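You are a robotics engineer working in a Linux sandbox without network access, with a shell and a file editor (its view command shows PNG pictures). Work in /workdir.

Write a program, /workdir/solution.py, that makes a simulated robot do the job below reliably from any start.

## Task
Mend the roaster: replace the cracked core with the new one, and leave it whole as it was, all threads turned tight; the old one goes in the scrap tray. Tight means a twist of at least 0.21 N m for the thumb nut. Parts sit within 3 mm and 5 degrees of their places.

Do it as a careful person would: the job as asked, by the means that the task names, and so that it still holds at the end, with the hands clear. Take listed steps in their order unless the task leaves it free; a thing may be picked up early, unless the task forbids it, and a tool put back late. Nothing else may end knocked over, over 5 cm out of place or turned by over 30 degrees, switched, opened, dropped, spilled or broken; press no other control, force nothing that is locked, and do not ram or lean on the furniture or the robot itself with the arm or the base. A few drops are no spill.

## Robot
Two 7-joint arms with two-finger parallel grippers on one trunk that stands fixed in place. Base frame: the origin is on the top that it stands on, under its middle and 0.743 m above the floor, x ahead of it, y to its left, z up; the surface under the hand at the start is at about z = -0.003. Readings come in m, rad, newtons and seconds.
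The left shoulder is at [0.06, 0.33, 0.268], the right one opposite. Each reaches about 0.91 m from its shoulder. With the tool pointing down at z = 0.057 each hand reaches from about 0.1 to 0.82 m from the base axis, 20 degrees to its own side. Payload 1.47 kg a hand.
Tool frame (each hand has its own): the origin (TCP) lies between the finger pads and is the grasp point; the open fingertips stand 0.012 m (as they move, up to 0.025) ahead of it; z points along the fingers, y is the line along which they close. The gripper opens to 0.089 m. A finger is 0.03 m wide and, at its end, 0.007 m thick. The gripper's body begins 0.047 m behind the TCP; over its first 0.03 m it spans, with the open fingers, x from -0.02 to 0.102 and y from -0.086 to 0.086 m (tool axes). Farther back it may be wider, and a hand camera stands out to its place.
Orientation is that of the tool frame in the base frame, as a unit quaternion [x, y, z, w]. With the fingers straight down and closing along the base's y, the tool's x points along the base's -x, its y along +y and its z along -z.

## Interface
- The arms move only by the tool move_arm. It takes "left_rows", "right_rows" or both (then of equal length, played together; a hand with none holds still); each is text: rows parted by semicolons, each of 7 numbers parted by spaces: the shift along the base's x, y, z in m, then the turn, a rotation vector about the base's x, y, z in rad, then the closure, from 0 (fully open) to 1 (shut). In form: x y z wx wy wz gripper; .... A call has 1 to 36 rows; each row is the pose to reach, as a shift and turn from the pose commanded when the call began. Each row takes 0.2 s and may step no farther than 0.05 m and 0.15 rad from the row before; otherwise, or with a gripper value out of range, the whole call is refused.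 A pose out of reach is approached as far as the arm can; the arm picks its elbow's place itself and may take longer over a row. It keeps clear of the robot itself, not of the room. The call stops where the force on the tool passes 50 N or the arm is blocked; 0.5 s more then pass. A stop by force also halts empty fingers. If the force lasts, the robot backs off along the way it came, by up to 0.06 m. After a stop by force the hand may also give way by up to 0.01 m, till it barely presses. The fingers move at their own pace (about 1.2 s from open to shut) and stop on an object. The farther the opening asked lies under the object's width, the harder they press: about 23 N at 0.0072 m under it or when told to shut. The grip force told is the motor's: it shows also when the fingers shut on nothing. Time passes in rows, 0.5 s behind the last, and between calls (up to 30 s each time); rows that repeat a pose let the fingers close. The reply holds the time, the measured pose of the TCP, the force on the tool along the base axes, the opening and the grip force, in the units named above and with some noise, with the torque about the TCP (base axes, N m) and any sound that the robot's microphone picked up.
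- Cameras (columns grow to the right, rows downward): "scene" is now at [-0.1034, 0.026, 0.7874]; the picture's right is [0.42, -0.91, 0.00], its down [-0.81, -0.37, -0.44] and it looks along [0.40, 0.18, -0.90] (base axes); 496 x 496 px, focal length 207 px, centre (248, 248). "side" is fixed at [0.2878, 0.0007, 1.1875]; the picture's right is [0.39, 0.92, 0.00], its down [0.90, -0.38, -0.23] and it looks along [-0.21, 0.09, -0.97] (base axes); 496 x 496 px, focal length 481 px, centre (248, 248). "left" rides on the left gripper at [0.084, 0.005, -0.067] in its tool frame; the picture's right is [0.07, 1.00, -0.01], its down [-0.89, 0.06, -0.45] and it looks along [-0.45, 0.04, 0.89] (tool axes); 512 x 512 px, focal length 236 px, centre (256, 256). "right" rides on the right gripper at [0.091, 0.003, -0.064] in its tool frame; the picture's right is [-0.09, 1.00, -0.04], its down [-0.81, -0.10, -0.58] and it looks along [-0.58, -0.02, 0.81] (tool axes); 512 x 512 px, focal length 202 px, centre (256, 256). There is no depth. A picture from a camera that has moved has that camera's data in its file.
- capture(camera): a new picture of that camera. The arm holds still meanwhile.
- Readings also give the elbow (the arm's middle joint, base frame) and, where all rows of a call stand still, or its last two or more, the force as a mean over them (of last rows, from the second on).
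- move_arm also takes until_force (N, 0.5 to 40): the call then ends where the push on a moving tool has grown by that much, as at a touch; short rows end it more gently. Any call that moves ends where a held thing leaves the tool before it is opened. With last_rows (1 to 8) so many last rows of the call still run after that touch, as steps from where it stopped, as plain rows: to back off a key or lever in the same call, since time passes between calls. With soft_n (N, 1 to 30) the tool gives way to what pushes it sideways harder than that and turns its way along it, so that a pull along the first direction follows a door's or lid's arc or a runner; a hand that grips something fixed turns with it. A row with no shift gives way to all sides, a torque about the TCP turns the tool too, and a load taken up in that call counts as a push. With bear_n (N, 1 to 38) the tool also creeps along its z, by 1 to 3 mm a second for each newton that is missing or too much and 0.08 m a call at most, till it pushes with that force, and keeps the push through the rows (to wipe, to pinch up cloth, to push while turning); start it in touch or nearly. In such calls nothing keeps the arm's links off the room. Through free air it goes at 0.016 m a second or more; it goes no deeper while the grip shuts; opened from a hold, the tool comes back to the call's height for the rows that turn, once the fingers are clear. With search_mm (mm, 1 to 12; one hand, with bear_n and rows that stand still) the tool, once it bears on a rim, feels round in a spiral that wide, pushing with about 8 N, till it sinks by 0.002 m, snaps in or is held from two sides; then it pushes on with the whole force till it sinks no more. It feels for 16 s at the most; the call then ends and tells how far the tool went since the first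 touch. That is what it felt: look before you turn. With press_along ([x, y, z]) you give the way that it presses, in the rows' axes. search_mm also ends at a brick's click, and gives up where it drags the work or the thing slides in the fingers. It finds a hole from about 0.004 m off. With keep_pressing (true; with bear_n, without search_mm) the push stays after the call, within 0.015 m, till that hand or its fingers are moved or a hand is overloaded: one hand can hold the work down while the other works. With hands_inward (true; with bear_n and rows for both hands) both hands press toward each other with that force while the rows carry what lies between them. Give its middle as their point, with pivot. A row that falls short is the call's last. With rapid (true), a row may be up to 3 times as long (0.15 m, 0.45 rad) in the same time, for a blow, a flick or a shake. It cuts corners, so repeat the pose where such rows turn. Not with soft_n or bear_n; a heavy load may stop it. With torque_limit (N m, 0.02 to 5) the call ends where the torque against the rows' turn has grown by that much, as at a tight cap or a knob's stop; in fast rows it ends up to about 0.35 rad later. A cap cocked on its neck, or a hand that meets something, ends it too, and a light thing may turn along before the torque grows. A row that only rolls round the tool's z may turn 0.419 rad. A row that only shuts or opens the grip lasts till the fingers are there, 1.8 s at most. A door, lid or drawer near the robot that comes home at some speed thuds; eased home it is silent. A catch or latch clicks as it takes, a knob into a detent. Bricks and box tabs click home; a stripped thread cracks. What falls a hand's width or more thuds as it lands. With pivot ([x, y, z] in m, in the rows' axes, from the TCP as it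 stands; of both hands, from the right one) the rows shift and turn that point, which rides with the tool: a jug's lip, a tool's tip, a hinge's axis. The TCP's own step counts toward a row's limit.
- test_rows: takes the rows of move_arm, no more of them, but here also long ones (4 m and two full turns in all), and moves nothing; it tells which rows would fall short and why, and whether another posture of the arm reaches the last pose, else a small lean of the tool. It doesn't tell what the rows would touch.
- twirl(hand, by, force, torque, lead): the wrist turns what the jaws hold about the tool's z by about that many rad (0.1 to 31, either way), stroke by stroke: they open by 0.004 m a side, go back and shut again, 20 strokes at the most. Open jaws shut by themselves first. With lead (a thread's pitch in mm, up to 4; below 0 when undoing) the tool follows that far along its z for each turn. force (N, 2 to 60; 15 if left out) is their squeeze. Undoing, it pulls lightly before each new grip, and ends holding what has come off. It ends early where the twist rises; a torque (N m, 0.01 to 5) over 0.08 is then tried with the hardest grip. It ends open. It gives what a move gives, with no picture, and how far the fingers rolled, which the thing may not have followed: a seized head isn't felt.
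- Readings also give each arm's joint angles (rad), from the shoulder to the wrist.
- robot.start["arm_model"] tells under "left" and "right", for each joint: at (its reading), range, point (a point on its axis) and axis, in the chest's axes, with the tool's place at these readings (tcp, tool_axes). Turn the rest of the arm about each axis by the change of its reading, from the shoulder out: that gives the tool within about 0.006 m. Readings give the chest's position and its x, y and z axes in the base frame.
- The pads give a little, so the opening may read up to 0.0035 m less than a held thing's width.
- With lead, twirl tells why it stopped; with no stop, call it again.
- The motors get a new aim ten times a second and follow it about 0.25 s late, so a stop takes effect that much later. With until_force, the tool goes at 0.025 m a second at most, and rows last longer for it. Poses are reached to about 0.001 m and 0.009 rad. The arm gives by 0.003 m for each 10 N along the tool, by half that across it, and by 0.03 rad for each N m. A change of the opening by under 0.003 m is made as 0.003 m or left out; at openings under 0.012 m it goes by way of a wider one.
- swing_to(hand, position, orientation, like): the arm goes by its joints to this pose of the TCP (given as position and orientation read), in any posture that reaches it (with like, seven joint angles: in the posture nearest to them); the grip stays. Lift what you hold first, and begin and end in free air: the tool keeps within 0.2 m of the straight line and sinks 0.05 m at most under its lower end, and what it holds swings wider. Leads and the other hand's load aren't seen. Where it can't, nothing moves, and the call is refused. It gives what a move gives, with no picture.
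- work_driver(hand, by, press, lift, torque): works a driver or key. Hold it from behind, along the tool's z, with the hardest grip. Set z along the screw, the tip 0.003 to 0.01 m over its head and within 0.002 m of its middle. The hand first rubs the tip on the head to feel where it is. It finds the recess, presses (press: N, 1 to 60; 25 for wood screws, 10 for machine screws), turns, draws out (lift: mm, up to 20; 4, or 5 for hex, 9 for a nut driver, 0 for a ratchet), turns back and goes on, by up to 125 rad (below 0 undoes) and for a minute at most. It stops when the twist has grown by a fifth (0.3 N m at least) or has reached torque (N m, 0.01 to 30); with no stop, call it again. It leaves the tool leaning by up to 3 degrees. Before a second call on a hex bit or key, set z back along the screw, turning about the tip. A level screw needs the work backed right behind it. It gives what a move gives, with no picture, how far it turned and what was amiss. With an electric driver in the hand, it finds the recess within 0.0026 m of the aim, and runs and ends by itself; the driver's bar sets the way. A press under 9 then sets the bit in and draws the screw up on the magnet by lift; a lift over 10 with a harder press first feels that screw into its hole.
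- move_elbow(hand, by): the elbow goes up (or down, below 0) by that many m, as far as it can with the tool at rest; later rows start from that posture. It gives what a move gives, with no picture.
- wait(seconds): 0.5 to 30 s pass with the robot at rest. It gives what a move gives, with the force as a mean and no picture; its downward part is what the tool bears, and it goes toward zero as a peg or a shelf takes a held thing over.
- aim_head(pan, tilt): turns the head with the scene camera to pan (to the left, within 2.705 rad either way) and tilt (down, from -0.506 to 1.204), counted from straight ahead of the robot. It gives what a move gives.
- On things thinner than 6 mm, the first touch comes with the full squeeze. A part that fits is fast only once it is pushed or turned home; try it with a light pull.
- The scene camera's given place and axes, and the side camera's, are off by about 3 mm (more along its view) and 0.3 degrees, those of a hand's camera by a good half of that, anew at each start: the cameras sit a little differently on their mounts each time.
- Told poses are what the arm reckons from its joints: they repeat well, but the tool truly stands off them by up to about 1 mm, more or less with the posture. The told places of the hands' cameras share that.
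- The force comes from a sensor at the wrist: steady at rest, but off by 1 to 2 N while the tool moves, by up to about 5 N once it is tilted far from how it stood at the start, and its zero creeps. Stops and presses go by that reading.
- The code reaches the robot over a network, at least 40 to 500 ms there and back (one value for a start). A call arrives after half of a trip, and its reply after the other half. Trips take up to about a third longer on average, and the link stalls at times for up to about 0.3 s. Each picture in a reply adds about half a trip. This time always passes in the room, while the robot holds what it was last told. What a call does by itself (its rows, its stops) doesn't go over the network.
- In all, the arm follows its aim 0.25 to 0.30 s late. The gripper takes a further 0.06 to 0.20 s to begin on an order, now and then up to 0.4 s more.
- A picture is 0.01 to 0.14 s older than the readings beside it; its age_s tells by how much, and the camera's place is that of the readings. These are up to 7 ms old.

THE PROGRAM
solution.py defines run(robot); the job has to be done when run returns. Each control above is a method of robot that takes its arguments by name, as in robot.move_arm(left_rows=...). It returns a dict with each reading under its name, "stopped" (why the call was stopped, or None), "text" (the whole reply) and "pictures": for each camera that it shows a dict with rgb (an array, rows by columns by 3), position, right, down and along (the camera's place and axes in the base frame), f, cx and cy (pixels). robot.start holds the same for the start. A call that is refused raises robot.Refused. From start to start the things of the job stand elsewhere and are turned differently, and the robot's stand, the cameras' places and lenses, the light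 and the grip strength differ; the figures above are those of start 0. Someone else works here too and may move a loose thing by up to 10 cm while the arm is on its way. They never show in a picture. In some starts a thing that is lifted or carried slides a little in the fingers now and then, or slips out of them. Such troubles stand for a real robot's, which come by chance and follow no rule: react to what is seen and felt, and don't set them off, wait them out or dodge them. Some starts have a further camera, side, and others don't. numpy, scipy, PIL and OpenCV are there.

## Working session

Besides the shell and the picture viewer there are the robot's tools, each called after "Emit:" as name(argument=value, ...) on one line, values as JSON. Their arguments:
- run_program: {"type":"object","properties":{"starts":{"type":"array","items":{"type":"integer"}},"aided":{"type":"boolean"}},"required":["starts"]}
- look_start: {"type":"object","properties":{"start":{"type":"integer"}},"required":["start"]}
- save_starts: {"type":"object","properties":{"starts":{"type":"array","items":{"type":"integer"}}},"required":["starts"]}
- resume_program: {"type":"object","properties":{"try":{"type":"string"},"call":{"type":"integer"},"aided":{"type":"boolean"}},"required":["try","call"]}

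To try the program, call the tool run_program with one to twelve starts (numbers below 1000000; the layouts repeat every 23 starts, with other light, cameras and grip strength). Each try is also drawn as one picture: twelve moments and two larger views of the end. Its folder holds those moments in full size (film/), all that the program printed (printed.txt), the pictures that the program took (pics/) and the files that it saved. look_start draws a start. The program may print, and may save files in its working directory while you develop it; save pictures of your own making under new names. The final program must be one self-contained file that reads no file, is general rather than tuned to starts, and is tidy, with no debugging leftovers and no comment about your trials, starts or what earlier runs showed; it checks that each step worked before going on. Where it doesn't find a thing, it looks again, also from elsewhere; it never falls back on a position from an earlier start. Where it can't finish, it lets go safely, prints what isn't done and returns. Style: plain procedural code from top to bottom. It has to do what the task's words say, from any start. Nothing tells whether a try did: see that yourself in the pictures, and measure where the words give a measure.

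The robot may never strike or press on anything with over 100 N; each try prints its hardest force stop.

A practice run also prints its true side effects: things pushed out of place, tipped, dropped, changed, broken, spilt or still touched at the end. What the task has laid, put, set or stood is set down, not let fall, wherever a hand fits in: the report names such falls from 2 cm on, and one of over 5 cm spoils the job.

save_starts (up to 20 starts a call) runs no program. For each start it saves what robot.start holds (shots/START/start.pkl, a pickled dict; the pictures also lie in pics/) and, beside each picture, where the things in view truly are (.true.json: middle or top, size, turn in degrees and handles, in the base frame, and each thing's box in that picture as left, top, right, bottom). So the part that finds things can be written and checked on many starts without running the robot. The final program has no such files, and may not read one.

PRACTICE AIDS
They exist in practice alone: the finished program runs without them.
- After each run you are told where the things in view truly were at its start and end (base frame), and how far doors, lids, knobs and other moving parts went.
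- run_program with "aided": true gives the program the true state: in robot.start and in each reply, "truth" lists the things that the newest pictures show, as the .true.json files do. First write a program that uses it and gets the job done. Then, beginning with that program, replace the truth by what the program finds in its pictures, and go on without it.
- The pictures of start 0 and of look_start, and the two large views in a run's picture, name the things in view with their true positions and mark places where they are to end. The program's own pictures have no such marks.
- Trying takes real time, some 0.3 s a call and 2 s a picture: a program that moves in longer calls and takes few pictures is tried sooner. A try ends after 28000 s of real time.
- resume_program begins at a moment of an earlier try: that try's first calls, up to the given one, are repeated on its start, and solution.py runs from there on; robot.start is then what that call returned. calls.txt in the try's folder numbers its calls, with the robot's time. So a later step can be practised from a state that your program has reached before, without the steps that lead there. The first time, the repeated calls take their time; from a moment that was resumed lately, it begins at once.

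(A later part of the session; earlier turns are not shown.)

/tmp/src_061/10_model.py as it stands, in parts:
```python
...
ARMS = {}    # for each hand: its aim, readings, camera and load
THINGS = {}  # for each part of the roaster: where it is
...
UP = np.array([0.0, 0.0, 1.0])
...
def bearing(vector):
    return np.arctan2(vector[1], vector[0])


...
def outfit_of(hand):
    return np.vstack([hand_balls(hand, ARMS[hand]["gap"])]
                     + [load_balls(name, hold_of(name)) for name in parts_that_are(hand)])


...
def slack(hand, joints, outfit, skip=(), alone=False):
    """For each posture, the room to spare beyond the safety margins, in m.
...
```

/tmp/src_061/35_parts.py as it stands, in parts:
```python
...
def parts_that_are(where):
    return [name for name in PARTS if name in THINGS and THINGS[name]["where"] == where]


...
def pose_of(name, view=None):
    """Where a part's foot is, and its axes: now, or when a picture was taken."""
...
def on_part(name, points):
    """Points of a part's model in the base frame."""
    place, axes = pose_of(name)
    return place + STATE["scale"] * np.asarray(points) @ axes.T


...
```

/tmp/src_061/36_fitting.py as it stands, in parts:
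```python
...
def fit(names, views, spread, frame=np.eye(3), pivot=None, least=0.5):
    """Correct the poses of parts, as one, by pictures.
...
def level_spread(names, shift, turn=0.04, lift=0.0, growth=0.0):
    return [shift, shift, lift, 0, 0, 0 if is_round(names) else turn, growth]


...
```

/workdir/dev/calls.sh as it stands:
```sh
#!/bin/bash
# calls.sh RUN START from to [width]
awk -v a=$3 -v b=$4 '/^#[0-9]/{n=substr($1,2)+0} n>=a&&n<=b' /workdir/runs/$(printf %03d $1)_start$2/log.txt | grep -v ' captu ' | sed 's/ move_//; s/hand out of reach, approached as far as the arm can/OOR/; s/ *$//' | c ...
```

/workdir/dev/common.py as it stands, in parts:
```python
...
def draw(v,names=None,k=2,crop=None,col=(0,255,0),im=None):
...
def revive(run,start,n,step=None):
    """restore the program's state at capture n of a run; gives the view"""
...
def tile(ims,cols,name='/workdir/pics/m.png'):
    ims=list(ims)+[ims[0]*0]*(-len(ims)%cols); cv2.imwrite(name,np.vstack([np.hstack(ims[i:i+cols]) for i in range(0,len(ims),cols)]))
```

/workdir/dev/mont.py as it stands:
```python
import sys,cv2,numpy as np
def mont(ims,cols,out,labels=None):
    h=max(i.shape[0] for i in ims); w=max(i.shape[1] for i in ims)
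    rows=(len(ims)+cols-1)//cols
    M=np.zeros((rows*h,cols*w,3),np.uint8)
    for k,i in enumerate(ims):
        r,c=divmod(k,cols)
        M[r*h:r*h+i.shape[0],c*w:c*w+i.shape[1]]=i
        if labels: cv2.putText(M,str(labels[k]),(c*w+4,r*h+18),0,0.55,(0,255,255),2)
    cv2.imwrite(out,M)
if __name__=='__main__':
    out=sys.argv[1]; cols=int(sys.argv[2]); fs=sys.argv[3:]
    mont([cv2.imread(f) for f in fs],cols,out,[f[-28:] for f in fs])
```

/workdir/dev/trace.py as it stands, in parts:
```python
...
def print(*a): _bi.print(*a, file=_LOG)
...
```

```bash
cd /workdir && cat dev/common.py dev/trace.py | head -170; cat dev/views.py; cat dev/ed.py
```

```text
import sys,glob,pickle,json,time
sys.path.insert(0,'/workdir/dev')
from mont import mont
for f in sorted(glob.glob('/workdir/src/*.py')): exec(compile(open(f).read(),f,'exec'))
np.set_printoptions(precision=4,suppress=True,linewidth=200)
def fake(d):
    STATE.update(table=-0.005,dice=np.random.default_rng(0))
    for h in SIDE:
        ARMS[h]=dict(shoulder=np.array([.06,.33*SIDE[h],.268]),joints=np.array(d[h+'_joint angles']),gap=d[h+'_finger_gap'],load=np.zeros((0,4)),eye=np.array([.087,0,-.066]),range=np.array([[-3.054, -2.024, -3.054, -0.052, -3.054, -1.658, -3.054],[3.054, 2.059, 3.054, 3.159, 3.054, 3.106, 3.054]]))
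def poly(im,view,P,col=(0,255,0),k=1,closed=True,th=1):
    uv=project(view,np.array(P)); 
    cv2.polylines(im,[np.round(((uv+.5)*k-.5)*16).astype(np.int32)],closed,col,th,cv2.LINE_AA,4)
def load(run,n):
    r=glob.glob('/workdir/runs/'+(run if isinstance(run,str) else '%03d_*'%run))[0]
    d=pickle.load(open(f'{r}/c{int(n):03d}.pkl','rb'))
    (c,p),=d['pictures'].items(); p['rgb']=cv2.imdecode(p['rgb'],1); d['camera']=c; d['picture']=p
    return d
def truth(n):
    T={}
    for m in (n%23,n%23+23):
      for f in sorted(glob.glob(f'/workdir/shots/{m}/pics/*.true.json')):
        for t in json.load(open(f))['things']:
            if 'centre' in t or t['name'] not in T: T[t['name']]=t
    z0=T['roaster base']['foot_top_z'][0]; T['z0']=z0; T['s']=(T['roaster lid']['foot_top_z'][1]-z0)/.22; T['c']=at_height(T['roaster jacket']['centre'],z0); T['yaw']=np.radians(T['roaster base']['yaw'])
    return T
def shot(n): return pickle.load(open(f'/workdir/shots/{n}/start.pkl','rb'))
def boot(n):
    class R: start=shot(n)
    begin(R); return R.start
def oldview(run,n):
    """view from an early run (no saved arm state)"""
    r=glob.glob('/workdir/runs/'+(run if isinstance(run,str) else '%03d_*'%run))[0]
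    st=int(r.split('start')[-1]); d=load(run,n); h=d['camera']; p=d['picture']; S=shot(st); p0=S['pictures'][h]
    A=lambda p:np.array([p[k] for k in('right','down','along')]).T
    t0=Rotation.from_quat(S[h+'_orientation']).as_matrix(); tool=Rotation.from_matrix(A(p)@A(p0).T@t0).as_matrix(); eye=(p0['position']-np.array(S[h+'_position']))@t0
    gap=.0887; q=np.array(S[h+'_joint angles'])
    import re
    for l in open((glob.glob(r+'/log.txt')+[r+'/printed.txt'])[0]):
        m=re.match(r'#(\d+) \S+ \S+ '+h+r'.* g([\d.]+)/',l)
        if m and int(m[1])<n:
            gap=float(m[2]); mq=re.search(r' q\[(.*?)\]',l)
            if mq: q=np.array(eval('['+mq[1]+']'))
    ARMS[h].update(tool=tool,position=p['position']-tool@eye,gap=gap); ARMS[h]['joints']=solve_joints(h,q,ARMS[h]['position'],tool,30)[0][0]
    v=as_view(h,p); v['truth']=d['truth']; return v
def whole(T,names=None):
    STATE['scale']=T['s']; STATE['table']=T['z0']; ax=about(UP*T['yaw'])
    for n in names or list(PARTS)[:-1]: set_pose(n,T['c']+T['s']*ax@PARTS[n][1],ax,'seated')
def draw(v,names=None,k=2,crop=None,col=(0,255,0),im=None):
    if im is None:
        im=np.clip(v['smooth'],0,255).astype(np.uint8)[...,::-1].copy()
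        m=np.isnan(v['tones'][...,0]).astype(np.uint8); im[(m-cv2.erode(m,np.ones((3,3))))>0]=(255,0,255)
        im=cv2.resize(im,None,fx=k,fy=k,interpolation=cv2.INTER_CUBIC)
    P=[project(v,outline(n,v)[:,:3]) for n in (list(THINGS) if names is None else names)]
    P=(np.vstack(P)+.5)*k-.5 if P else np.zeros((0,2))
    for p in P: cv2.circle(im,tuple(np.round(p*16).astype(int).tolist()),20,col,-1,cv2.LINE_AA,4)
    if crop and len(P):
        c=np.clip((P.min(0)+P.max(0))/2,crop/2,im.shape[0]-crop/2).astype(int); im=im[c[1]-crop//2:c[1]+crop//2,c[0]-crop//2:c[0]+crop//2]
    return im
TN={'base':'roaster base','cracked core':'cracked core','new core':'new core','jacket':'roaster jacket','yoke':'clamp yoke','lid':'roaster lid'}
def from_truth(tr,T):
    THINGS.clear(); nuts=['first nut','second nut']
    for t in tr:
        n=[k for k in TN if TN[k]==t['name']] or ([nuts.pop(0)] if t['name']=='thumb nut' else [])
        if n and 'centre' in t:
            p=at_height(t['centre'],t['foot_top_z'][0]) if n[0]!='base' else T['c']
            set_pose(n[0],p,about(UP*np.radians(t['yaw'])),'seated')
def residuals(name,v):
    K=kind_of(name); out=[]; E,W=K['edges'],K['walls']
    for e,w in [([e],[]) for e in E]+[([np.zeros((0,6))],[w]) for w in W]:
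        K['edges'],K['walls']=e,w
        try: R=outline(name,v)
        except Exception: R=[]
        K['edges'],K['walls']=E,W
        if len(R)<3: out.append((np.nan,np.nan)); continue
        u=project(v,R[:,:3]); n=project(v,R[:,:3]+1e-3*R[:,3:])-u; n=n[:,::-1]*[1,-1]/np.linalg.norm(n,axis=1,keepdims=True)
        n*=np.sign(((u-u.mean(0))*n).sum(1))[:,None] if w else -1
        o,f=nearest_edges(v,u,n,3); mm=((R[:,:3]-v['position'])@v['axes'][:,2])/v['f']*1000
        out.append((np.median((o*mm)[f]) if f.any() else np.nan,f.mean()))
    return np.array(out)
def revive(run,start,n,step=None):
    """restore the program's state at capture n of a run; gives the view"""
    r='%03d_start%d'%(run,start); boot(start if start<46 else start%23)
    ss=[int(l.split()[2]) for l in open(f'/workdir/runs/{r}/log.txt') if l.startswith('== STEP') and int(l.split('after call ')[1].split()[0])<=n]
    if ss or step is not None:
        d=pickle.load(open(f'/workdir/runs/{r}/step%02d.pkl'%(ss[-1] if step is None else step),'rb'))
        for k in d: globals()[k].update(d[k])
    for a in ARMS.values(): a.setdefault('trail',[])
    if step is not None: return
    d=load(r,n); THINGS.clear(); THINGS.update(d['THINGS']); ARMS.update(d['ARMS']); SHAPES.update(d['SHAPES']); STATE.update(scale=d['scale'],table=d['table'])
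    for a in ARMS.values(): a.setdefault('trail',[])
    v=as_view(d['camera'],d['picture']); v['truth']=d.get('truth'); return v
def plan_map(title='',k=2,extra=()):
    im=np.zeros(GRID.shape[:2]+(3,),np.uint8)+40
    im[STATE['top']]=(120,120,120); im[STATE['seen']&STATE['top']]=(150,150,220); im[STATE['bare']]=(235,235,235); im[STATE['clutter']<0]=(60,60,200)
    for n,c in (('walls',(0,60,100)),('feet',(0,0,0)),('tray',(200,120,0))): 
        if n in SHAPES: im[inside(SHAPES[n])]=c
    for n,t in THINGS.items():
        if t['where'] not in ARMS: im[inside(t['blocks'])]=(0,150,0)
    im=cv2.resize(im[::-1,::-1],None,fx=k,fy=k,interpolation=cv2.INTER_NEAREST)
    px=lambda p:(int((GRID.shape[1]-.5-(p[1]-GRID[0,0,1])/CELL)*k),int((GRID.shape[0]-.5-(p[0]-GRID[0,0,0])/CELL)*k))
    for n in THINGS:
        if 'rod' not in n and THINGS[n]['where']=='loose': cv2.putText(im,n[0]+n.split()[-1][:1],px(pose_of(n)[0]),0,.5,(0,0,255),1,cv2.LINE_AA)
    for n,p,r in extra: cv2.circle(im,px(p),int(r/CELL*k),(255,0,255),1,cv2.LINE_AA); cv2.putText(im,n[0],px(p),0,.45,(160,0,160),1,cv2.LINE_AA)
    c=px(SHAPES['table'][0][:2]); w,h=int(.7/CELL*k),int(.5/CELL*k)
    im=im[max(c[1]-h,0):c[1]+h,max(c[0]-w,0):c[0]+w].copy(); im=cv2.copyMakeBorder(im,0,2*h-im.shape[0],0,2*w-im.shape[1],0)
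    cv2.putText(im,str(title),(4,16),0,.6,(0,255,255),1,cv2.LINE_AA); return im
def tile(ims,cols,name='/workdir/pics/m.png'):
    ims=list(ims)+[ims[0]*0]*(-len(ims)%cols); cv2.imwrite(name,np.vstack([np.hstack(ims[i:i+cols]) for i in range(0,len(ims),cols)]))


# ---- development tracing
import pickle as _pk, time as _tm, builtins as _bi, traceback as _tb
_LOG = open('log.txt', 'w', buffering=1)
def print(*a): _bi.print(*a, file=_LOG)
_N = [0, _tm.process_time(), 0]
def _fmt(v, p=4): return np.array2string(np.array(v), precision=p, suppress_small=True, max_line_width=300, separator=',').replace(' ', '')
_plain_call = call
def _state(): return dict(STATE={k: v for k, v in STATE.items() if k not in ('robot', 'mapped')}, ARMS=ARMS, THINGS=THINGS, SHAPES=SHAPES)
def call(control, **a):
    cpu = _tm.process_time() - _N[1]
    try: r = _plain_call(control, **a)
    except Setback as e:
        print('#  REFUSED', e); raise
    finally: _N[1] = _tm.process_time()
    _N[0] += 1; _N[2] = r.get('t') or _N[2]
    h = a.get('hand') or a.get('camera') or ('left' if 'left_rows' in a else 'right')
    ex = {k: v for k, v in r.items() if not k.startswith(('left_', 'right_', 'chest', 'head ', 'left joints', 'right joints', 'stopped', 'stops so', 'hardest')) and k not in ('text', 'pictures', 'truth', 't', 'taken')}
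    op = {k: v for k, v in a.items() if k not in ('hand', 'camera', 'left_rows', 'right_rows', 'position', 'orientation', 'like')}
    s = f"#{_N[0]} {_N[2]} {control[:5]} {h[0]}" + (f" cpu{cpu:.1f}" if cpu > 2 else '')
    if h in ARMS and control != 'capture':
        A = ARMS[h]
        s += f" {_fmt(A['position'])} y{bearing(A['tool'][:,0]):.2f} F{_fmt(A['force'],1)} Mz{A['moment'][2]} g{A['gap']}/{A['squeeze']:.0f}"
        if 'like' in a: s += f" q{_fmt(A['joints'],2)} dq{np.abs(A['joints']-a['like']).max():.2f}"
    if 'truth' in r: STATE['truth'] = r['truth']
    if h in ARMS and control != 'capture':
        if _YAW[0]: s += ' NUT' + str([(t['yaw'], t['foot_top_z'][0]) for t in STATE.get('truth', []) if t['name'] == 'thumb nut' and 'centre' in t and apart(t['centre'], A['position']) < 0.04])
        for n in parts_that_are(h): s += ' ' + _err(n).replace(' tilt ', 't')
    st = r['stopped'] or ''
    print(s, ' '.join(f'{k[:5]}={v}' for k, v in op.items()), 'TOUCH' if 'as much as' in st else 'TORQUE' if 'torque grew' in st else st, ex or '')
    if r.get('pictures'):
        d = {k: v for k, v in r.items() if k != 'text'}
        d['pictures'] = {c: {k: (cv2.imencode('.png', v)[1] if k == 'rgb' else v) for k, v in p.items()} for c, p in r['pictures'].items()}
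        d.update(ARMS=ARMS, THINGS=THINGS, SHAPES=SHAPES, scale=STATE['scale'], table=STATE['table'])
        _pk.dump(d, open('c%03d.pkl' % _N[0], 'wb'))
        if 'truth' in r: STATE['truth'] = r['truth']
    return r
_TN = {'base': 'roaster base', 'jacket': 'roaster jacket', 'yoke': 'clamp yoke', 'lid': 'roaster lid', 'first nut': 'thumb nut', 'second nut': 'thumb nut'}
def _err(name):
    ts = [t for t in STATE.get('truth', []) if t['name'] == _TN.get(name, name) and 'centre' in t]
    if not ts or name not in THINGS: return ''
    p = pose_of(name)[0]; t = min(ts, key=lambda t: apart(t['centre'], p))
    if name == 'base': return f"true {t['centre'][:2]} {t['yaw']} z{(p[2]-t['foot_top_z'][0])*1000:.1f}"
    return f"err{_fmt((p - at_height(t['centre'], t['foot_top_z'][0])) * 1000, 1)} tilt {t['tilt']}/{np.degrees(np.arccos(min(1,pose_of(name)[1][2,2]))):.1f}"
_plain_fit, _plain_find, _deep = fit, find, [0]
def fit(names, views, *a, **k):
    p = pose_of(names[0])[0]; sh = _plain_fit(names, views, *a, **k)
    if not _deep[0]: print(f"   fit {names[0]}{'+' * (len(names) > 1)} {THINGS[names[0]]['where']} {sh:.2f} d{_fmt((pose_of(names[0])[0] - p) * 1000, 1)}", _err(names[0]))
    return sh
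def find(names, views, *a, **k):
    _deep[0] += 1
    try: r = _plain_find(names, views, *a, **k)
    finally: _deep[0] -= 1
    print(f"   find {names[0]} {r}", _fmt(pose_of(names[0])[0]) if r else '', _err(names[0]))
    return r
_plain_ff = find_fallen
def find_fallen(name, *a, **k):
    _deep[0] += 1
    try: r = _plain_ff(name, *a, **k)
    finally: _deep[0] -= 1
    print(f"   fallen {name} {r}", _fmt(pose_of(name)[0]) if r else '', _err(name))
# views.py COLS run:start:call ...
exec(open('/workdir/dev/common.py').read())
cols=int(sys.argv[1]); ims=[];lab=[]
for a in sys.argv[2:]:
    r,s,n=map(int,a.split(':')); v=revive(r,s,n); im=draw(v,k=2)
    ims.append(cv2.resize(im,(min(1560//cols,780),)*2,interpolation=cv2.INTER_AREA)); lab.append(a)
mont(ims,cols,'/workdir/pics/m.png',lab)
def sub(f,*pairs):
    p='/workdir/src/'+f if '/' not in f else f
    import glob; p=glob.glob(p+'*')[0]; s=open(p).read()
    for a,b in zip(pairs[::2],pairs[1::2]):
        assert s.count(a)>=1,(f,a[:70]); s=s.replace(a,b)
    open(p,'w').write(s)
def put(text,after=None):
    """replace (or add after a function) top-level functions by name"""
    import re,glob
    for body in re.split(r'\n\n\n(?=def )',text.strip('\n')):
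        name=re.match(r'def (\w+)',body)[1]
        for key,keep in ((name,False),(after,True)):
            hit=[(p,m) for p in glob.glob('/workdir/src/*.py') for m in [re.search(r'^def %s\(.*?(?=\n\n\n\S|\n*\Z)'%key,open(p).read(),re.S|re.M)] if m]
            if hit:
                p,m=hit[0]; s=m.string; open(p,'w').write(s[:m.start()]+(m[0]+'\n\n\n')*keep+body+s[m.end():]); break
        else: raise KeyError(name)
        after=name
def drop(name):
    import re,glob
    for p in glob.glob('/workdir/src/*.py'):
        s=open(p).read(); t=re.sub(r'\n\n\ndef %s\(.*?(?=\n\n\n\S|\n*\Z)'%name,'',s,count=1,flags=re.S)
        if t!=s: open(p,'w').write(t); return
    raise KeyError(name)
```

```bash
cd /workdir && cat src/35_parts.py
```

```text
# ------------------------------------------------------------ part models

# Each kind of part is described at the nominal size, from the middle of its foot:
#   solids  blocks that it fills
#   edges   points, with their directions, on the edges that show in a picture
#   walls   upright round walls (radius, foot, top), whose outline shows as well
#   cues    pairs of points, with the way in which the first one's tone differs
#   balls   balls round it, for when it is carried
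#   grip    how far from its axis and above its foot the fingertips go
#   width, opening   how wide it is there, and how wide the fingers come
#   entry, play      how far above its seat it begins to fit closely, and how closely
#   berth   the room that it wants round its axis on the table
#   bore    the radius of the hole that one can see through
BRIGHTER, REDDER, YELLOWER = (2.0, 0.0, 0.0), (0.0, 3.0, 0.0), (0.0, 0.0, -2.5)
ROD_X = 0.0728


def ring(radius, z, x=0.0, count=None):
    angles = np.linspace(0, 2 * np.pi, count or int(np.clip(radius * 2200, 14, 56)), endpoint=False)
    cos, sin, zero = np.cos(angles), np.sin(angles), np.zeros_like(angles)
    return np.c_[x + radius * cos, radius * sin, zero + z, -sin, cos, zero]


def line(first, second, count):
    return np.c_[np.linspace(first, second, count), np.tile(np.subtract(second, first), (count, 1))]


def cue(first, second, tone):
    return np.c_[ring(*first, count=10)[:, :3], ring(*second, count=10)[:, :3], np.tile(tone, (10, 1))]


FINGER_EDGES = np.vstack([line([-0.011, 0.04435, 0.01036], [0.011, 0.04435, 0.01036], 10),
                          line([-0.01437, 0.04435, -0.018], [-0.01437, 0.04435, 0.006], 10),
                          line([0.016, 0.0468, 0.0092], [0.016, 0.0499, 0.0092], 8),
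                          line([0.016, 0.05113, -0.005], [0.016, 0.05113, 0.006], 8)])
KINDS = {
    "base": dict(
        solids=[block([0, 0], 0.03, 0.0815, foot=0)],
        edges=[ring(0.0816, 0.03), ring(0.0515, 0.033), ring(0.021, 0.04)], walls=[],
        cues=[cue((0.098, 0.0), (0.072, 0.03), YELLOWER)]),
    "rod": dict(
        solids=[block([0, 0], 0.18, 0.003, foot=0)],
        edges=[ring(0.00205, 0.181, count=24)], walls=[(0.0027, 0.05, 0.175)], cues=[]),
    "core": dict(
        solids=[block([0, 0], 0.123, 0.029, foot=0)],
        edges=[ring(0.0291, 0.123), ring(0.0228, 0.1226), ring(0.0292, 0.001)],
        walls=[(0.0294, 0.005, 0.118)],
        cues=[cue((0.026, 0.123), (0.016, 0.123), BRIGHTER)],
        balls=[[0, 0, z, 0.035] for z in (0.02, 0.06, 0.1)],
        grip=(0.0, 0.094), width=0.058, opening=FULL_GAP, entry=0.01, play=0.0014, berth=0.1),
    "jacket": dict(
        solids=[block([0, 0], 0.129, 0.0578, foot=0), block([0, 0], 0.161, 0.0283, foot=0)],
        edges=[ring(0.0284, 0.161), ring(0.0238, 0.1605), ring(0.058, 0.1285), ring(0.0594, 0.001)],
        walls=[(0.059, 0.005, 0.122)],
        cues=[cue((0.051, 0.13), (0.026, 0.161), REDDER)],
        balls=[[*point[:3], 0.028] for point in ring(0.04, 0.02, count=6)] + [[0, 0, 0.09, 0.068]],
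        grip=(0.0, 0.135), width=0.0566, opening=FULL_GAP, entry=0.012, play=0.002, berth=0.13),
    "yoke": dict(
        solids=[block([0, 0], 0.0108, 0, 0.175, 0.0254, foot=0), block([0, 0], 0.0108, 0.0432, foot=0)],
        edges=[ring(0.0432, 0.0108)[np.r_[4:25, 32:53]], ring(0.032, 0.0108, count=24)]
        + [line([way * 0.046, y, 0.0108], [way * 0.084, y, 0.0108], 10)
           for way in (1, -1) for y in (0.0127, -0.0127)]
        + [line([x, -0.01, 0.0108], [x, 0.01, 0.0108], 8) for x in (0.0875, -0.0875)],
        walls=[],
        cues=[cue((0.053, 0.0108), (0.0375, 0.0108), BRIGHTER)],
        balls=[[0, 0, 0.005, 0.044], [0.07, 0, 0.005, 0.022], [-0.07, 0, 0.005, 0.022]],
        grip=(0.061, 0.0015), width=0.0254, opening=0.044, entry=0.0212, play=0.0016, berth=0.11,
        bore=0.032),
    "nut": dict(
        solids=[block([0, 0], 0.0158, 0.0076, foot=0), block([0, 0], 0.0158, 0.0125, foot=0.0047)],
        edges=[ring(0.0125, 0.0158, count=36), ring(0.003, 0.0158, count=20)], walls=[],
        cues=[cue((0.008, 0.0158), (0.0, 0.0158), BRIGHTER), cue((0.008, 0.0158), (0.022, 0.0158), YELLOWER)],
        balls=[[0, 0, 0.008, 0.015]],
        grip=(0.0, 0.003), width=0.026, opening=0.038, entry=0.0104, play=0.001, berth=0.05),
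    "lid": dict(
        solids=[block([0, 0], 0.01, 0.0309, foot=0), block([0, 0], 0.036, 0.0095, foot=0),
                block([0, 0], 0.0325, 0.011, foot=0)],
        edges=[ring(0.0309, 0.01), ring(0.0109, 0.0325), ring(0.008, 0.036)], walls=[],
        cues=[cue((0.023, 0.012), (0.004, 0.036), BRIGHTER)],
        balls=[[0, 0, 0.015, 0.032]],
        grip=(0.0, 0.0222), width=0.022, opening=0.044, entry=0.0073, play=0.0012, berth=0.06),
}
# A round part that has fallen over shows other edges and walls, and it has:
#   rests   the ways it can lie: its tilt, and the height of the middle of its foot
#   rescue  where it is taken: how far from its foot, how wide it is there, and how deep
FALLEN = {
    "core": dict(
        edges=[ring(radius, z) for radius in (0.0291, 0.0228) for z in (0.0, 0.123)],
        walls=[(0.0294, 0.003, 0.058), (0.0294, 0.065, 0.12)],
        rests=[(np.pi / 2, 0.0294)], rescue=(0.098, 0.058, 0.012)),
    "jacket": dict(
        edges=KINDS["jacket"]["edges"] + [ring(0.059, 0.0195), ring(0.059, 0.1065)],
        walls=[(0.059, 0.005, 0.06), (0.059, 0.067, 0.122), (0.0284, 0.135, 0.158)],
        rests=[(np.pi / 2, 0.059)], rescue=(0.149, 0.0566, 0.008)),
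    "nut": dict(
        edges=[ring(0.0125, 0.0158), ring(0.0125, 0.0047), ring(0.0076, 0.0047), ring(0.0076, 0.0, count=24),
               ring(0.0036, 0.0), ring(0.003, 0.0158)],
        walls=[(0.0127, 0.006, 0.015)],
        rests=[(0.73, 0.0051), (np.pi / 2, 0.0128), (np.pi, 0.0158)], rescue=(0.015, 0.026, 0.005)),
    "lid": dict(
        edges=[ring(0.0309, 0.0), ring(0.0309, 0.01)], walls=[],
        rests=[(2.27, 0.03), (np.pi, 0.036)], rescue=(0.005, 0.0618, 0.01)),
}
# The parts from the bottom up, each with its kind, its seat on the base and the part that locates it.
PARTS = {"base": ("base", [0, 0, 0], "base"),
         "first rod": ("rod", [ROD_X, 0, 0], "base"),
         "second rod": ("rod", [-ROD_X, 0, 0], "base"),
         "cracked core": ("core", [0, 0, 0.03], "base"),
         "new core": ("core", [0, 0, 0.03], "base"),
         "jacket": ("jacket", [0, 0, 0.03], "base"),
         "yoke": ("yoke", [0, 0, 0.1598], "base"),
         "first nut": ("nut", [ROD_X, 0, 0.1706], "first rod"),
         "second nut": ("nut", [-ROD_X, 0, 0.1706], "second rod"),
         "lid": ("lid", [0, 0, 0.1837], "jacket")}


def kind_of(name):
    return KINDS[PARTS[name][0]]


def fallen_kind_of(name):
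    return {"rests": [(0.0, 0.005)], **kind_of(name), **FALLEN.get(PARTS[name][0], {})}


def parts_that_are(where):
    return [name for name in PARTS if name in THINGS and THINGS[name]["where"] == where]


def seated_but(name):
    return [other for other in parts_that_are("seated") if other != name]


def pose_of(name, view=None):
    """Where a part's foot is, and its axes: now, or when a picture was taken."""
    thing = THINGS[name]
    if thing["where"] not in ARMS:
        return thing["place"], thing["axes"]
    arm = (ARMS if view is None else view["arms"])[thing["where"]]
    return arm["position"] + arm["tool"] @ thing["place"], arm["tool"] @ thing["axes"]


def on_part(name, points):
    """Points of a part's model in the base frame."""
    place, axes = pose_of(name)
    return place + STATE["scale"] * np.asarray(points) @ axes.T


def middle_of(name):
    return on_part(name, UP * kind_of(name)["solids"][0][-1] / 2)


def tilt_of(name):
    return np.arccos(np.clip(pose_of(name)[1][2, 2], -1, 1))


def hull_of(name, margin=0.0):
    """Points all round a part's model."""
    return np.vstack([ring(half_width + radius + margin, height, end, 12)[:, :3]
                      for *_, half_length, half_width, radius, foot, top in kind_of(name)["solids"]
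                      for height in (foot, top) for end in (half_length, -half_length)])


def bottom_of(name):
    return on_part(name, hull_of(name))[:, 2].min()


def seat_of(name):
    support = PARTS[name][2]
    return on_part(support, np.subtract(PARTS[name][1], PARTS[support][1]))


def height_of(name):
    """How far a part is above its seat."""
    return pose_of(name)[0][2] - seat_of(name)[2]


def set_pose(name, place, axes, where=None):
    """Note a part's pose, and where it is: seated, loose, or in one of the hands."""
    where, scale = where or THINGS[name]["where"], STATE["scale"]
    if axes[2, 2] > 0.995:
        yaw = bearing(axes[:, 0])
        blocks = [block(place, place[2] + top, radius, 2 * half_length, 2 * half_width, yaw)
                  for *_, half_length, half_width, radius, _, top
                  in scale * np.array(kind_of(name)["solids"])]
    else:
        hull = place + scale * hull_of(name) @ axes.T
        middle, size, turn = cv2.minAreaRect(hull[:, :2].astype(np.float32))
        blocks = [block(middle, hull[:, 2].max(), 0.0, *size, np.radians(turn))]
    if where in ARMS:
        tool = ARMS[where]["tool"]
        place, axes = (place - ARMS[where]["position"]) @ tool, tool.T @ axes
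    THINGS[name] = {"where": where, "place": place, "axes": axes, "blocks": blocks}


def lose(name):
    """Note that a part is no longer where it was."""
    STATE["last seen"][name] = pose_of(name)
    del THINGS[name]
```

```bash
cd /workdir && cat > /tmp/a.py <<'E'
exec(open('/workdir/dev/common.py').read())
for n in (333,340,342,346,370,372,374,377):
    v=revive(62,129,n); a=ARMS['right']
    print(n,'base',pose_of('base')[0],np.degrees(bearing(pose_of('base')[1][:,0])).round(1),'tcp',a['position'],'F',a['force'],'M',a['moment'])
    if n in (340,342,372,374):
        for nm,h in (('first rod',.18),('second rod',.18)):
            print('   ',nm,(on_part(nm,UP*h)-a['position'])@a['tool'])
        print('    yoke ends',[((on_part('yoke',[x,0,.0108])-a['position'])@a['tool']) for x in (.0875,-.0875)])
        print('    slack',slack('right',a['joints'],outfit_of('right')))
        F=a['force']; M=a['moment']; r=np.cross(F,M)/(F@F); print('    line',r@a['tool'],F/np.linalg.norm(F)@a['tool'])
E
python3 /tmp/a.py; python3 dev/views.py 4 62:129:340 62:129:342 62:129:372 62:129:374
```

```text
333 base [ 0.2323 -0.1241 -0.0012] -64.7 tcp [-0.3101 -0.5658  0.2797] F [ 0.  -0.4  0. ] M [0.06 0.   0.  ]
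340 base [ 0.2323 -0.1241 -0.0012] -64.7 tcp [0.1724 0.0128 0.0843] F [ 0.17 -0.4   0.01] M [0.04 0.03 0.  ]
    first rod [-0.2111 -0.0799 -0.1012]
    second rod [-0.0681 -0.0293 -0.1018]
    yoke ends [array([-0.2259, -0.0846, -0.0909]), array([-0.0539, -0.024 , -0.0916])]
    slack [0.014]
    line [ 0.0024 -0.0003 -0.1116] [-0.9283 -0.3713 -0.0188]
342 base [ 0.2323 -0.1241 -0.0012] -64.7 tcp [ 0.1287 -0.0263  0.0863] F [-2.1  7.7 -0.2] M [-0.59 -0.15  0.29]
    first rod [-0.2153 -0.0245 -0.0964]
    second rod [-0.073   0.0284 -0.099 ]
    yoke ends [array([-0.2298, -0.0294, -0.0859]), array([-0.0588,  0.0338, -0.0891])]
    slack [0.0056]
    line [-0.018   0.032  -0.0761] [0.8622 0.5065 0.0086]
346 base [ 0.2323 -0.1241 -0.0012] -64.7 tcp [ 0.1659 -0.0058  0.1181] F [ 0.   1.  -0.1] M [-0.15 -0.01 -0.02]
370 base [ 0.2323 -0.1241 -0.0012] -64.7 tcp [0.1612 0.0366 0.27  ] F [ 0.3 -0.3 -0.1] M [ 0.04  0.04 -0.01]
372 base [ 0.2323 -0.1241 -0.0012] -64.7 tcp [0.183  0.0093 0.0846] F [ 0.1 -0.3 -0.1] M [0.05 0.01 0.  ]
    first rod [-0.2004 -0.086  -0.1015]
    second rod [-0.0577 -0.0343 -0.1017]
    yoke ends [array([-0.2152, -0.0908, -0.0913]), array([-0.0436, -0.029 , -0.0915])]
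    slack [0.0052]
    line [-0.0386 -0.0261 -0.1454] [-0.8509 -0.4292  0.303 ]
374 base [ 0.2323 -0.1241 -0.0012] -64.7 tcp [ 0.1405 -0.0277  0.0878] F [-3.4 11.3  2.3] M [-0.99 -0.3   0.05]
    first rod [-0.2059 -0.0309 -0.0951]
    second rod [-0.0635  0.0214 -0.0977]
    yoke ends [array([-0.2205, -0.0358, -0.0846]), array([-0.0492,  0.0268, -0.0877])]
    slack [0.0064]
    line [-0.0178 -0.0046 -0.0842] [ 0.8573  0.4711 -0.2075]
377 base [ 0.2323 -0.1241 -0.0012] -64.7 tcp [ 0.1647 -0.0138  0.1186] F [ 0.2  0.8 -0.3] M [-0.12  0.01 -0.04]
```

View /workdir/pics/m.png

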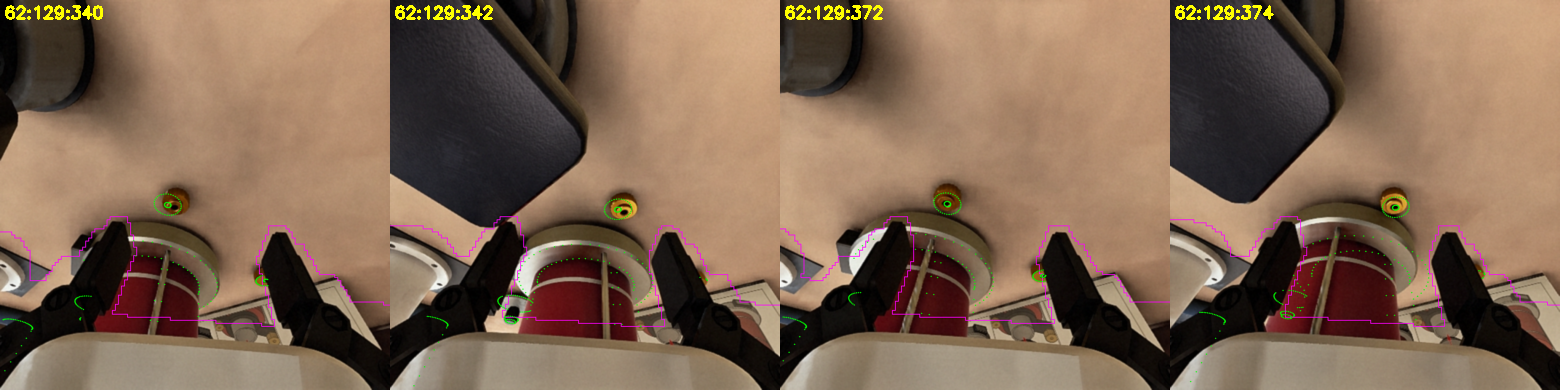

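```bash
cd /workdir && dev/calls.sh 62 129 286 320 150 | head -60; python3 dev/views.py 3 62:129:294 62:129:303 62:129:306 62:129:314 62:129:331 62:129:333
```

```text
#286 505.9 r [0.2328,-0.1246,0.2594] y2.75 F[0.2,-0.6,0.3] Mz-0.01 g0.0888/0
   fit base+ seated 0.79 d[0.1,0.1,0.4]
   fit jacket seated 0.78 d[0.5,-0.3,-0.4]
   sits jacket True [0.5,0.5,-0.3]
== STEP 8 yoke seated after call 287 t 505.9 scale 1.0423 table -0.0017
#288 508.3 r [0.2329,-0.1246,0.2595] y2.75 F[0.2,-0.6,-0.] Mz0.0 g0.0444/0
  plan right loose room 0.025 lean 0.00 stroke 0.0 [0.525,-0.541,-0.001]
#289 510.0 swing r [0.2326,-0.1241,0.3906] y2.75 F[0.3,-0.7,-0.1] Mz-0.01 g0.0444/0 q[0.92,-0.67,-0.03,2.15,-0.01,1.66,-1.86] dq0.00
#290 512.7 swing r [0.4811,-0.5849,0.3051] y0.79 F[0.3,-0.5,0.2] Mz0.0 g0.0444/0 q[0.02,0.05,-0.58,1.77,0.03,1.33,-1.36] dq0.01
#291 515.0 swing r [0.4799,-0.5851,0.1148] y0.79 F[-0.3,-0.5,0.] Mz-0.01 g0.0444/0 q[-0.09,0.24,-0.47,2.12,0.15,0.81,-1.44] dq0.01
   fit yoke loose 0.95 d[0.1,0.1,0.2]
#293 516.8 r [0.4798,-0.5862,0.0495] y0.79 F[0.3,-0.7,0.3] Mz-0.01 g0.0444/0
   fit yoke loose 0.89 d[-0.2,0.2,-0.1]
#295 518.2 r [0.4796,-0.5857,0.0496] y0.79 F[0.2,-0.4,-0.2] Mz0.0 g0.0444/0
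#296 520.2 r [0.4799,-0.5847,0.0255] y0.79 F[0.1,-0.5,0.1] Mz-0.01 g0.0444/0 until=3.0
#297 521.8 r [0.48,-0.5856,0.0252] y0.79 F[0.2,-0.6,0.1] Mz0.02 g0.0268/24
#298 522.9 r [0.4794,-0.5855,0.0311] y0.79 F[0.1,-0.3,-0.8] Mz-0.01 g0.0268/25  until=9.0
#299 524.7 r [0.4793,-0.5855,0.1156] y0.79 F[0.2,-0.6,-0.9] Mz0.0 g0.0268/25
  plan right seated room 0.025 lean 0.00 stroke -0.0 [0.233,-0.124,0.165]
#300 526.9 swing r [0.3528,-0.5706,0.4032] y0.51 F[0.5,-0.3,-0.8] Mz-0.01 g0.0268/25 q[-0.14,-0.34,-0.43,1.84,-0.14,1.61,-1.05] dq0.01
#301 531.3 swing r [0.2056,-0.0669,0.5025] y-1.12 F[0.4,-0.7,-0.8] Mz0.0 g0.0268/24 q[0.71,-0.43,0.22,1.63,0.1,1.93,2.07] dq0.04
#302 533.3 swing r [0.2059,-0.0667,0.2418] y-1.13 F[0.1,-0.4,-0.7] Mz-0.01 g0.0268/25 q[0.76,-0.62,0.25,2.53,0.15,1.22,2.04] dq0.03
   fit yoke right 0.86 d[0.2,0.1,0.2]
   fit base+ seated 0.81 d[-0.7,0.1,1.]
   fit base seated 0.00 d[0.,0.,0.]
#304 534.8 r [0.2048,-0.0664,0.2417] y-1.13 F[0.1,-0.8,-0.8] Mz-0.01 g0.0268/25
#305 536.0 r [0.205,-0.0664,0.2363] y-1.13 F[0.1,-0.6,-0.8] Mz-0.01 g0.0268/24  until=3.0
   fit yoke right 0.87 d[-0.1,-0.,-0.]
   fit base+ seated 0.78 d[-0.,0.,1.1]
   fit base seated 0.00 d[0.,0.,0.]
#307 537.6 r [0.2051,-0.0664,0.2364] y-1.13 F[0.1,-0.7,-0.7] Mz-0.01 g0.0268/25
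#308 539.2 r [0.2051,-0.0668,0.2185] y-1.13 F[-0.1,-0.6,-0.5] Mz0.0 g0.0268/25  until=3.0
#309 540.1 r [0.2052,-0.0667,0.219] y-1.13 F[0.1,-0.6,-0.6] Mz0.0 g0.0268/25
#310 545.1 r [0.2055,-0.0661,0.1914] y-1.13 F[0.,-0.4,0.5] Mz0.0 g0.0268/25  until=3.0 TOUCH
#311 546.7 r [0.2054,-0.0669,0.1914] y-1.13 F[0.,-1.1,0.6] Mz-0.01 g0.0268/25  until=3.0 TOUCH
   inserted yoke True h-0.6 entry 22.1
#312 548.1 r [0.2055,-0.0667,0.1913] y-1.13 F[0.3,-0.7,0.2] Mz-0.01 g0.0444/0
#313 549.7 r [0.2051,-0.0674,0.2565] y-1.13 F[0.,-0.6,-0.1] Mz-0.01 g0.0444/0
   fit base+ seated 0.85 d[-0.2,0.1,0.5]
   fit yoke seated 0.91 d[-0.1,0.3,-0.4]
   sits yoke True [0.4,-0.1,-0.4]
== STEP 9 first nut seated after call 314 t 549.7 scale 1.0423 table -0.0017
#315 552.2 l [0.4567,0.177,0.5231] y-1.50 F[0.1,-0.5,-1.] Mz0.0 g0.0384/0
  plan left loose room 0.025 lean 0.00 stroke 5.2 [0.065,-0.116,-0.002]
#316 555.0 swing r [0.0397,-0.088,0.3828] y-0.89 F[0.2,-0.6,-0.4] Mz0.0 g0.0444/0 q[1.29,-0.8,0.2,2.23,0.14,1.7,2.34] dq0.08
#317 557.3 swing r [-0.2076,-0.2613,0.4475] y-0.19 F[-0.2,-0.4,-0.2] Mz0.0 g0.0444/0 q[1.55,-0.89,0.59,1.87,0.5,2.02,2.37] dq0.05
#318 559.1 swing r [-0.3102,-0.5662,0.2797] y1.31 F[-0.1,-0.4,-0.5] Mz0.0 g0.0444/0 q[2.27,-0.49,1.21,2.,0.46,1.35,2.01] dq0.03
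#319 562.4 swing l [0.0647,-0.1156,0.116] y-0.79 F[-0.1,-0.6,-1.1] Mz0.0 g0.0384/0 q[1.46,0.08,0.09,2.29,-0.01,0.77,0.78] dq0.01
   fit first nut loose 0.91 d[-0.4,-0.1,-0.]
```

View /workdir/pics/m.png

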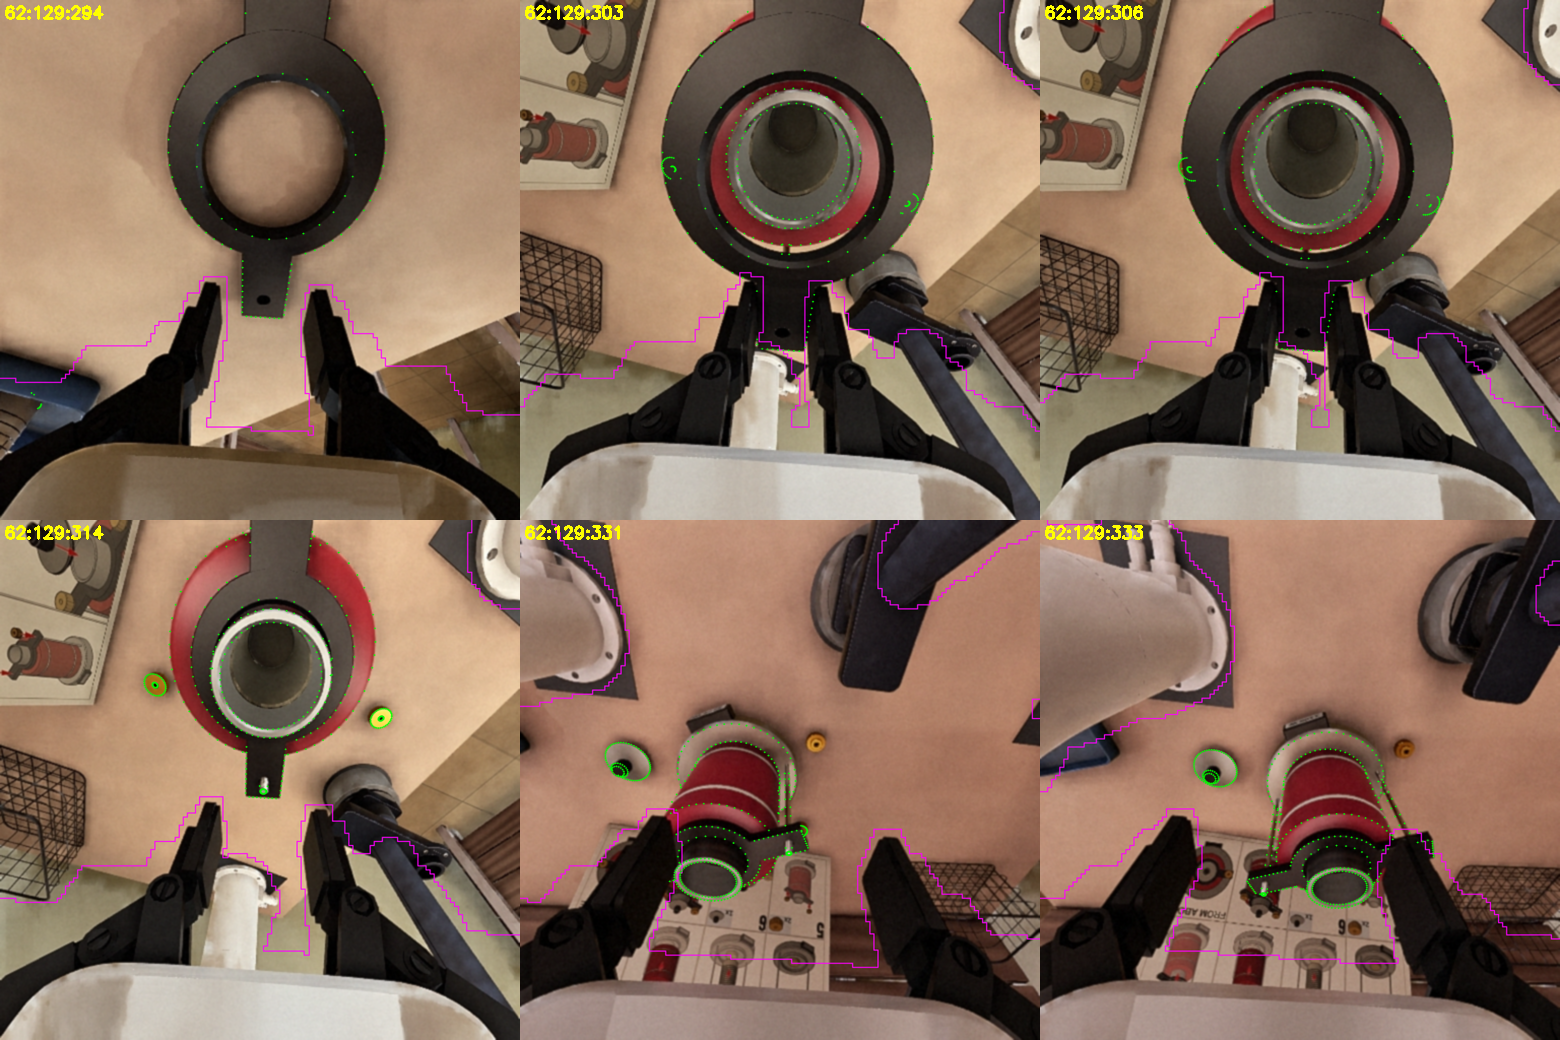

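```bash
cd /workdir && cat > /tmp/a.py <<'E'
exec(open('/workdir/dev/common.py').read())
ims=[]
for n in (340,342,368,370,372,374,397,399):
    v=revive(62,129,n); a=ARMS['right']; S=parts_that_are('seated'); p0,a0=pose_of('base'); best=(0,None); keep=dict(THINGS)
    for k in range(12):
        THINGS.update(keep)
        for sp in ((0.015,0.2),(0.005,0.08),(0.002,0.02)): sh=fit(S,[v],level_spread(S,*sp),least=0)
        if sh>best[0]: best=(sh,dict(THINGS))
    THINGS.update(best[1])
    print(n,round(best[0],2),pose_of('base')[0]-p0,np.degrees(bearing(pose_of('base')[1][:,0])-bearing(a0[:,0])).round(1))
    ims.append(cv2.resize(draw(v,k=2),(390,390),interpolation=cv2.INTER_AREA))
tile(ims,4)
E
python3 /tmp/a.py; grep -n "fit base+\|find base" runs/062_start129/log.txt | awk -F: '$1>520' | head -8; grep -n "^#338\|^#395" runs/062_start129/log.txt | cut -c1-40
```

```text
340 0.89 [0.0001 0.0001 0.    ] 0.1
342 0.71 [-0.0027 -0.0044  0.    ] 3.6
368 0.76 [-0.0051 -0.0023  0.    ] 4.5
370 0.76 [-0.0049 -0.0024  0.    ] 4.5
372 0.78 [-0.0048 -0.0012  0.    ] 4.5
374 0.71 [-0.0265 -0.0024  0.    ] -19.8
701:   fit base+ seated 0.19 d[0.,0.,0.] 
702:   fit base+ seated 0.19 d[0.,0.,0.] 
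703:   find base True [0.2055,-0.1274,-0.0011] 
709:   fit base+ seated 0.59 d[0.2,-0.3,0.8] 
710:   fit base+ seated 0.59 d[0.,0.,0.] 
716:   fit base+ seated 0.58 d[-0.2,-0.1,1.] 
717:   fit base+ seated 0.58 d[0.,0.,0.] 
777:   fit base+ seated 0.66 d[0.1,0.5,1.1] 
482:#338 597.0 swing r [0.1724,0.0127,0.
576:#395 701.0 swing r [0.2149,0.0956,0.Traceback (most recent call last):
  File "/tmp/a.py", line 9, in <module>
    THINGS.update(best[1])
    ~~~~~~~~~~~~~^^^^^^^^^
TypeError: 'NoneType' object is not iterable
```

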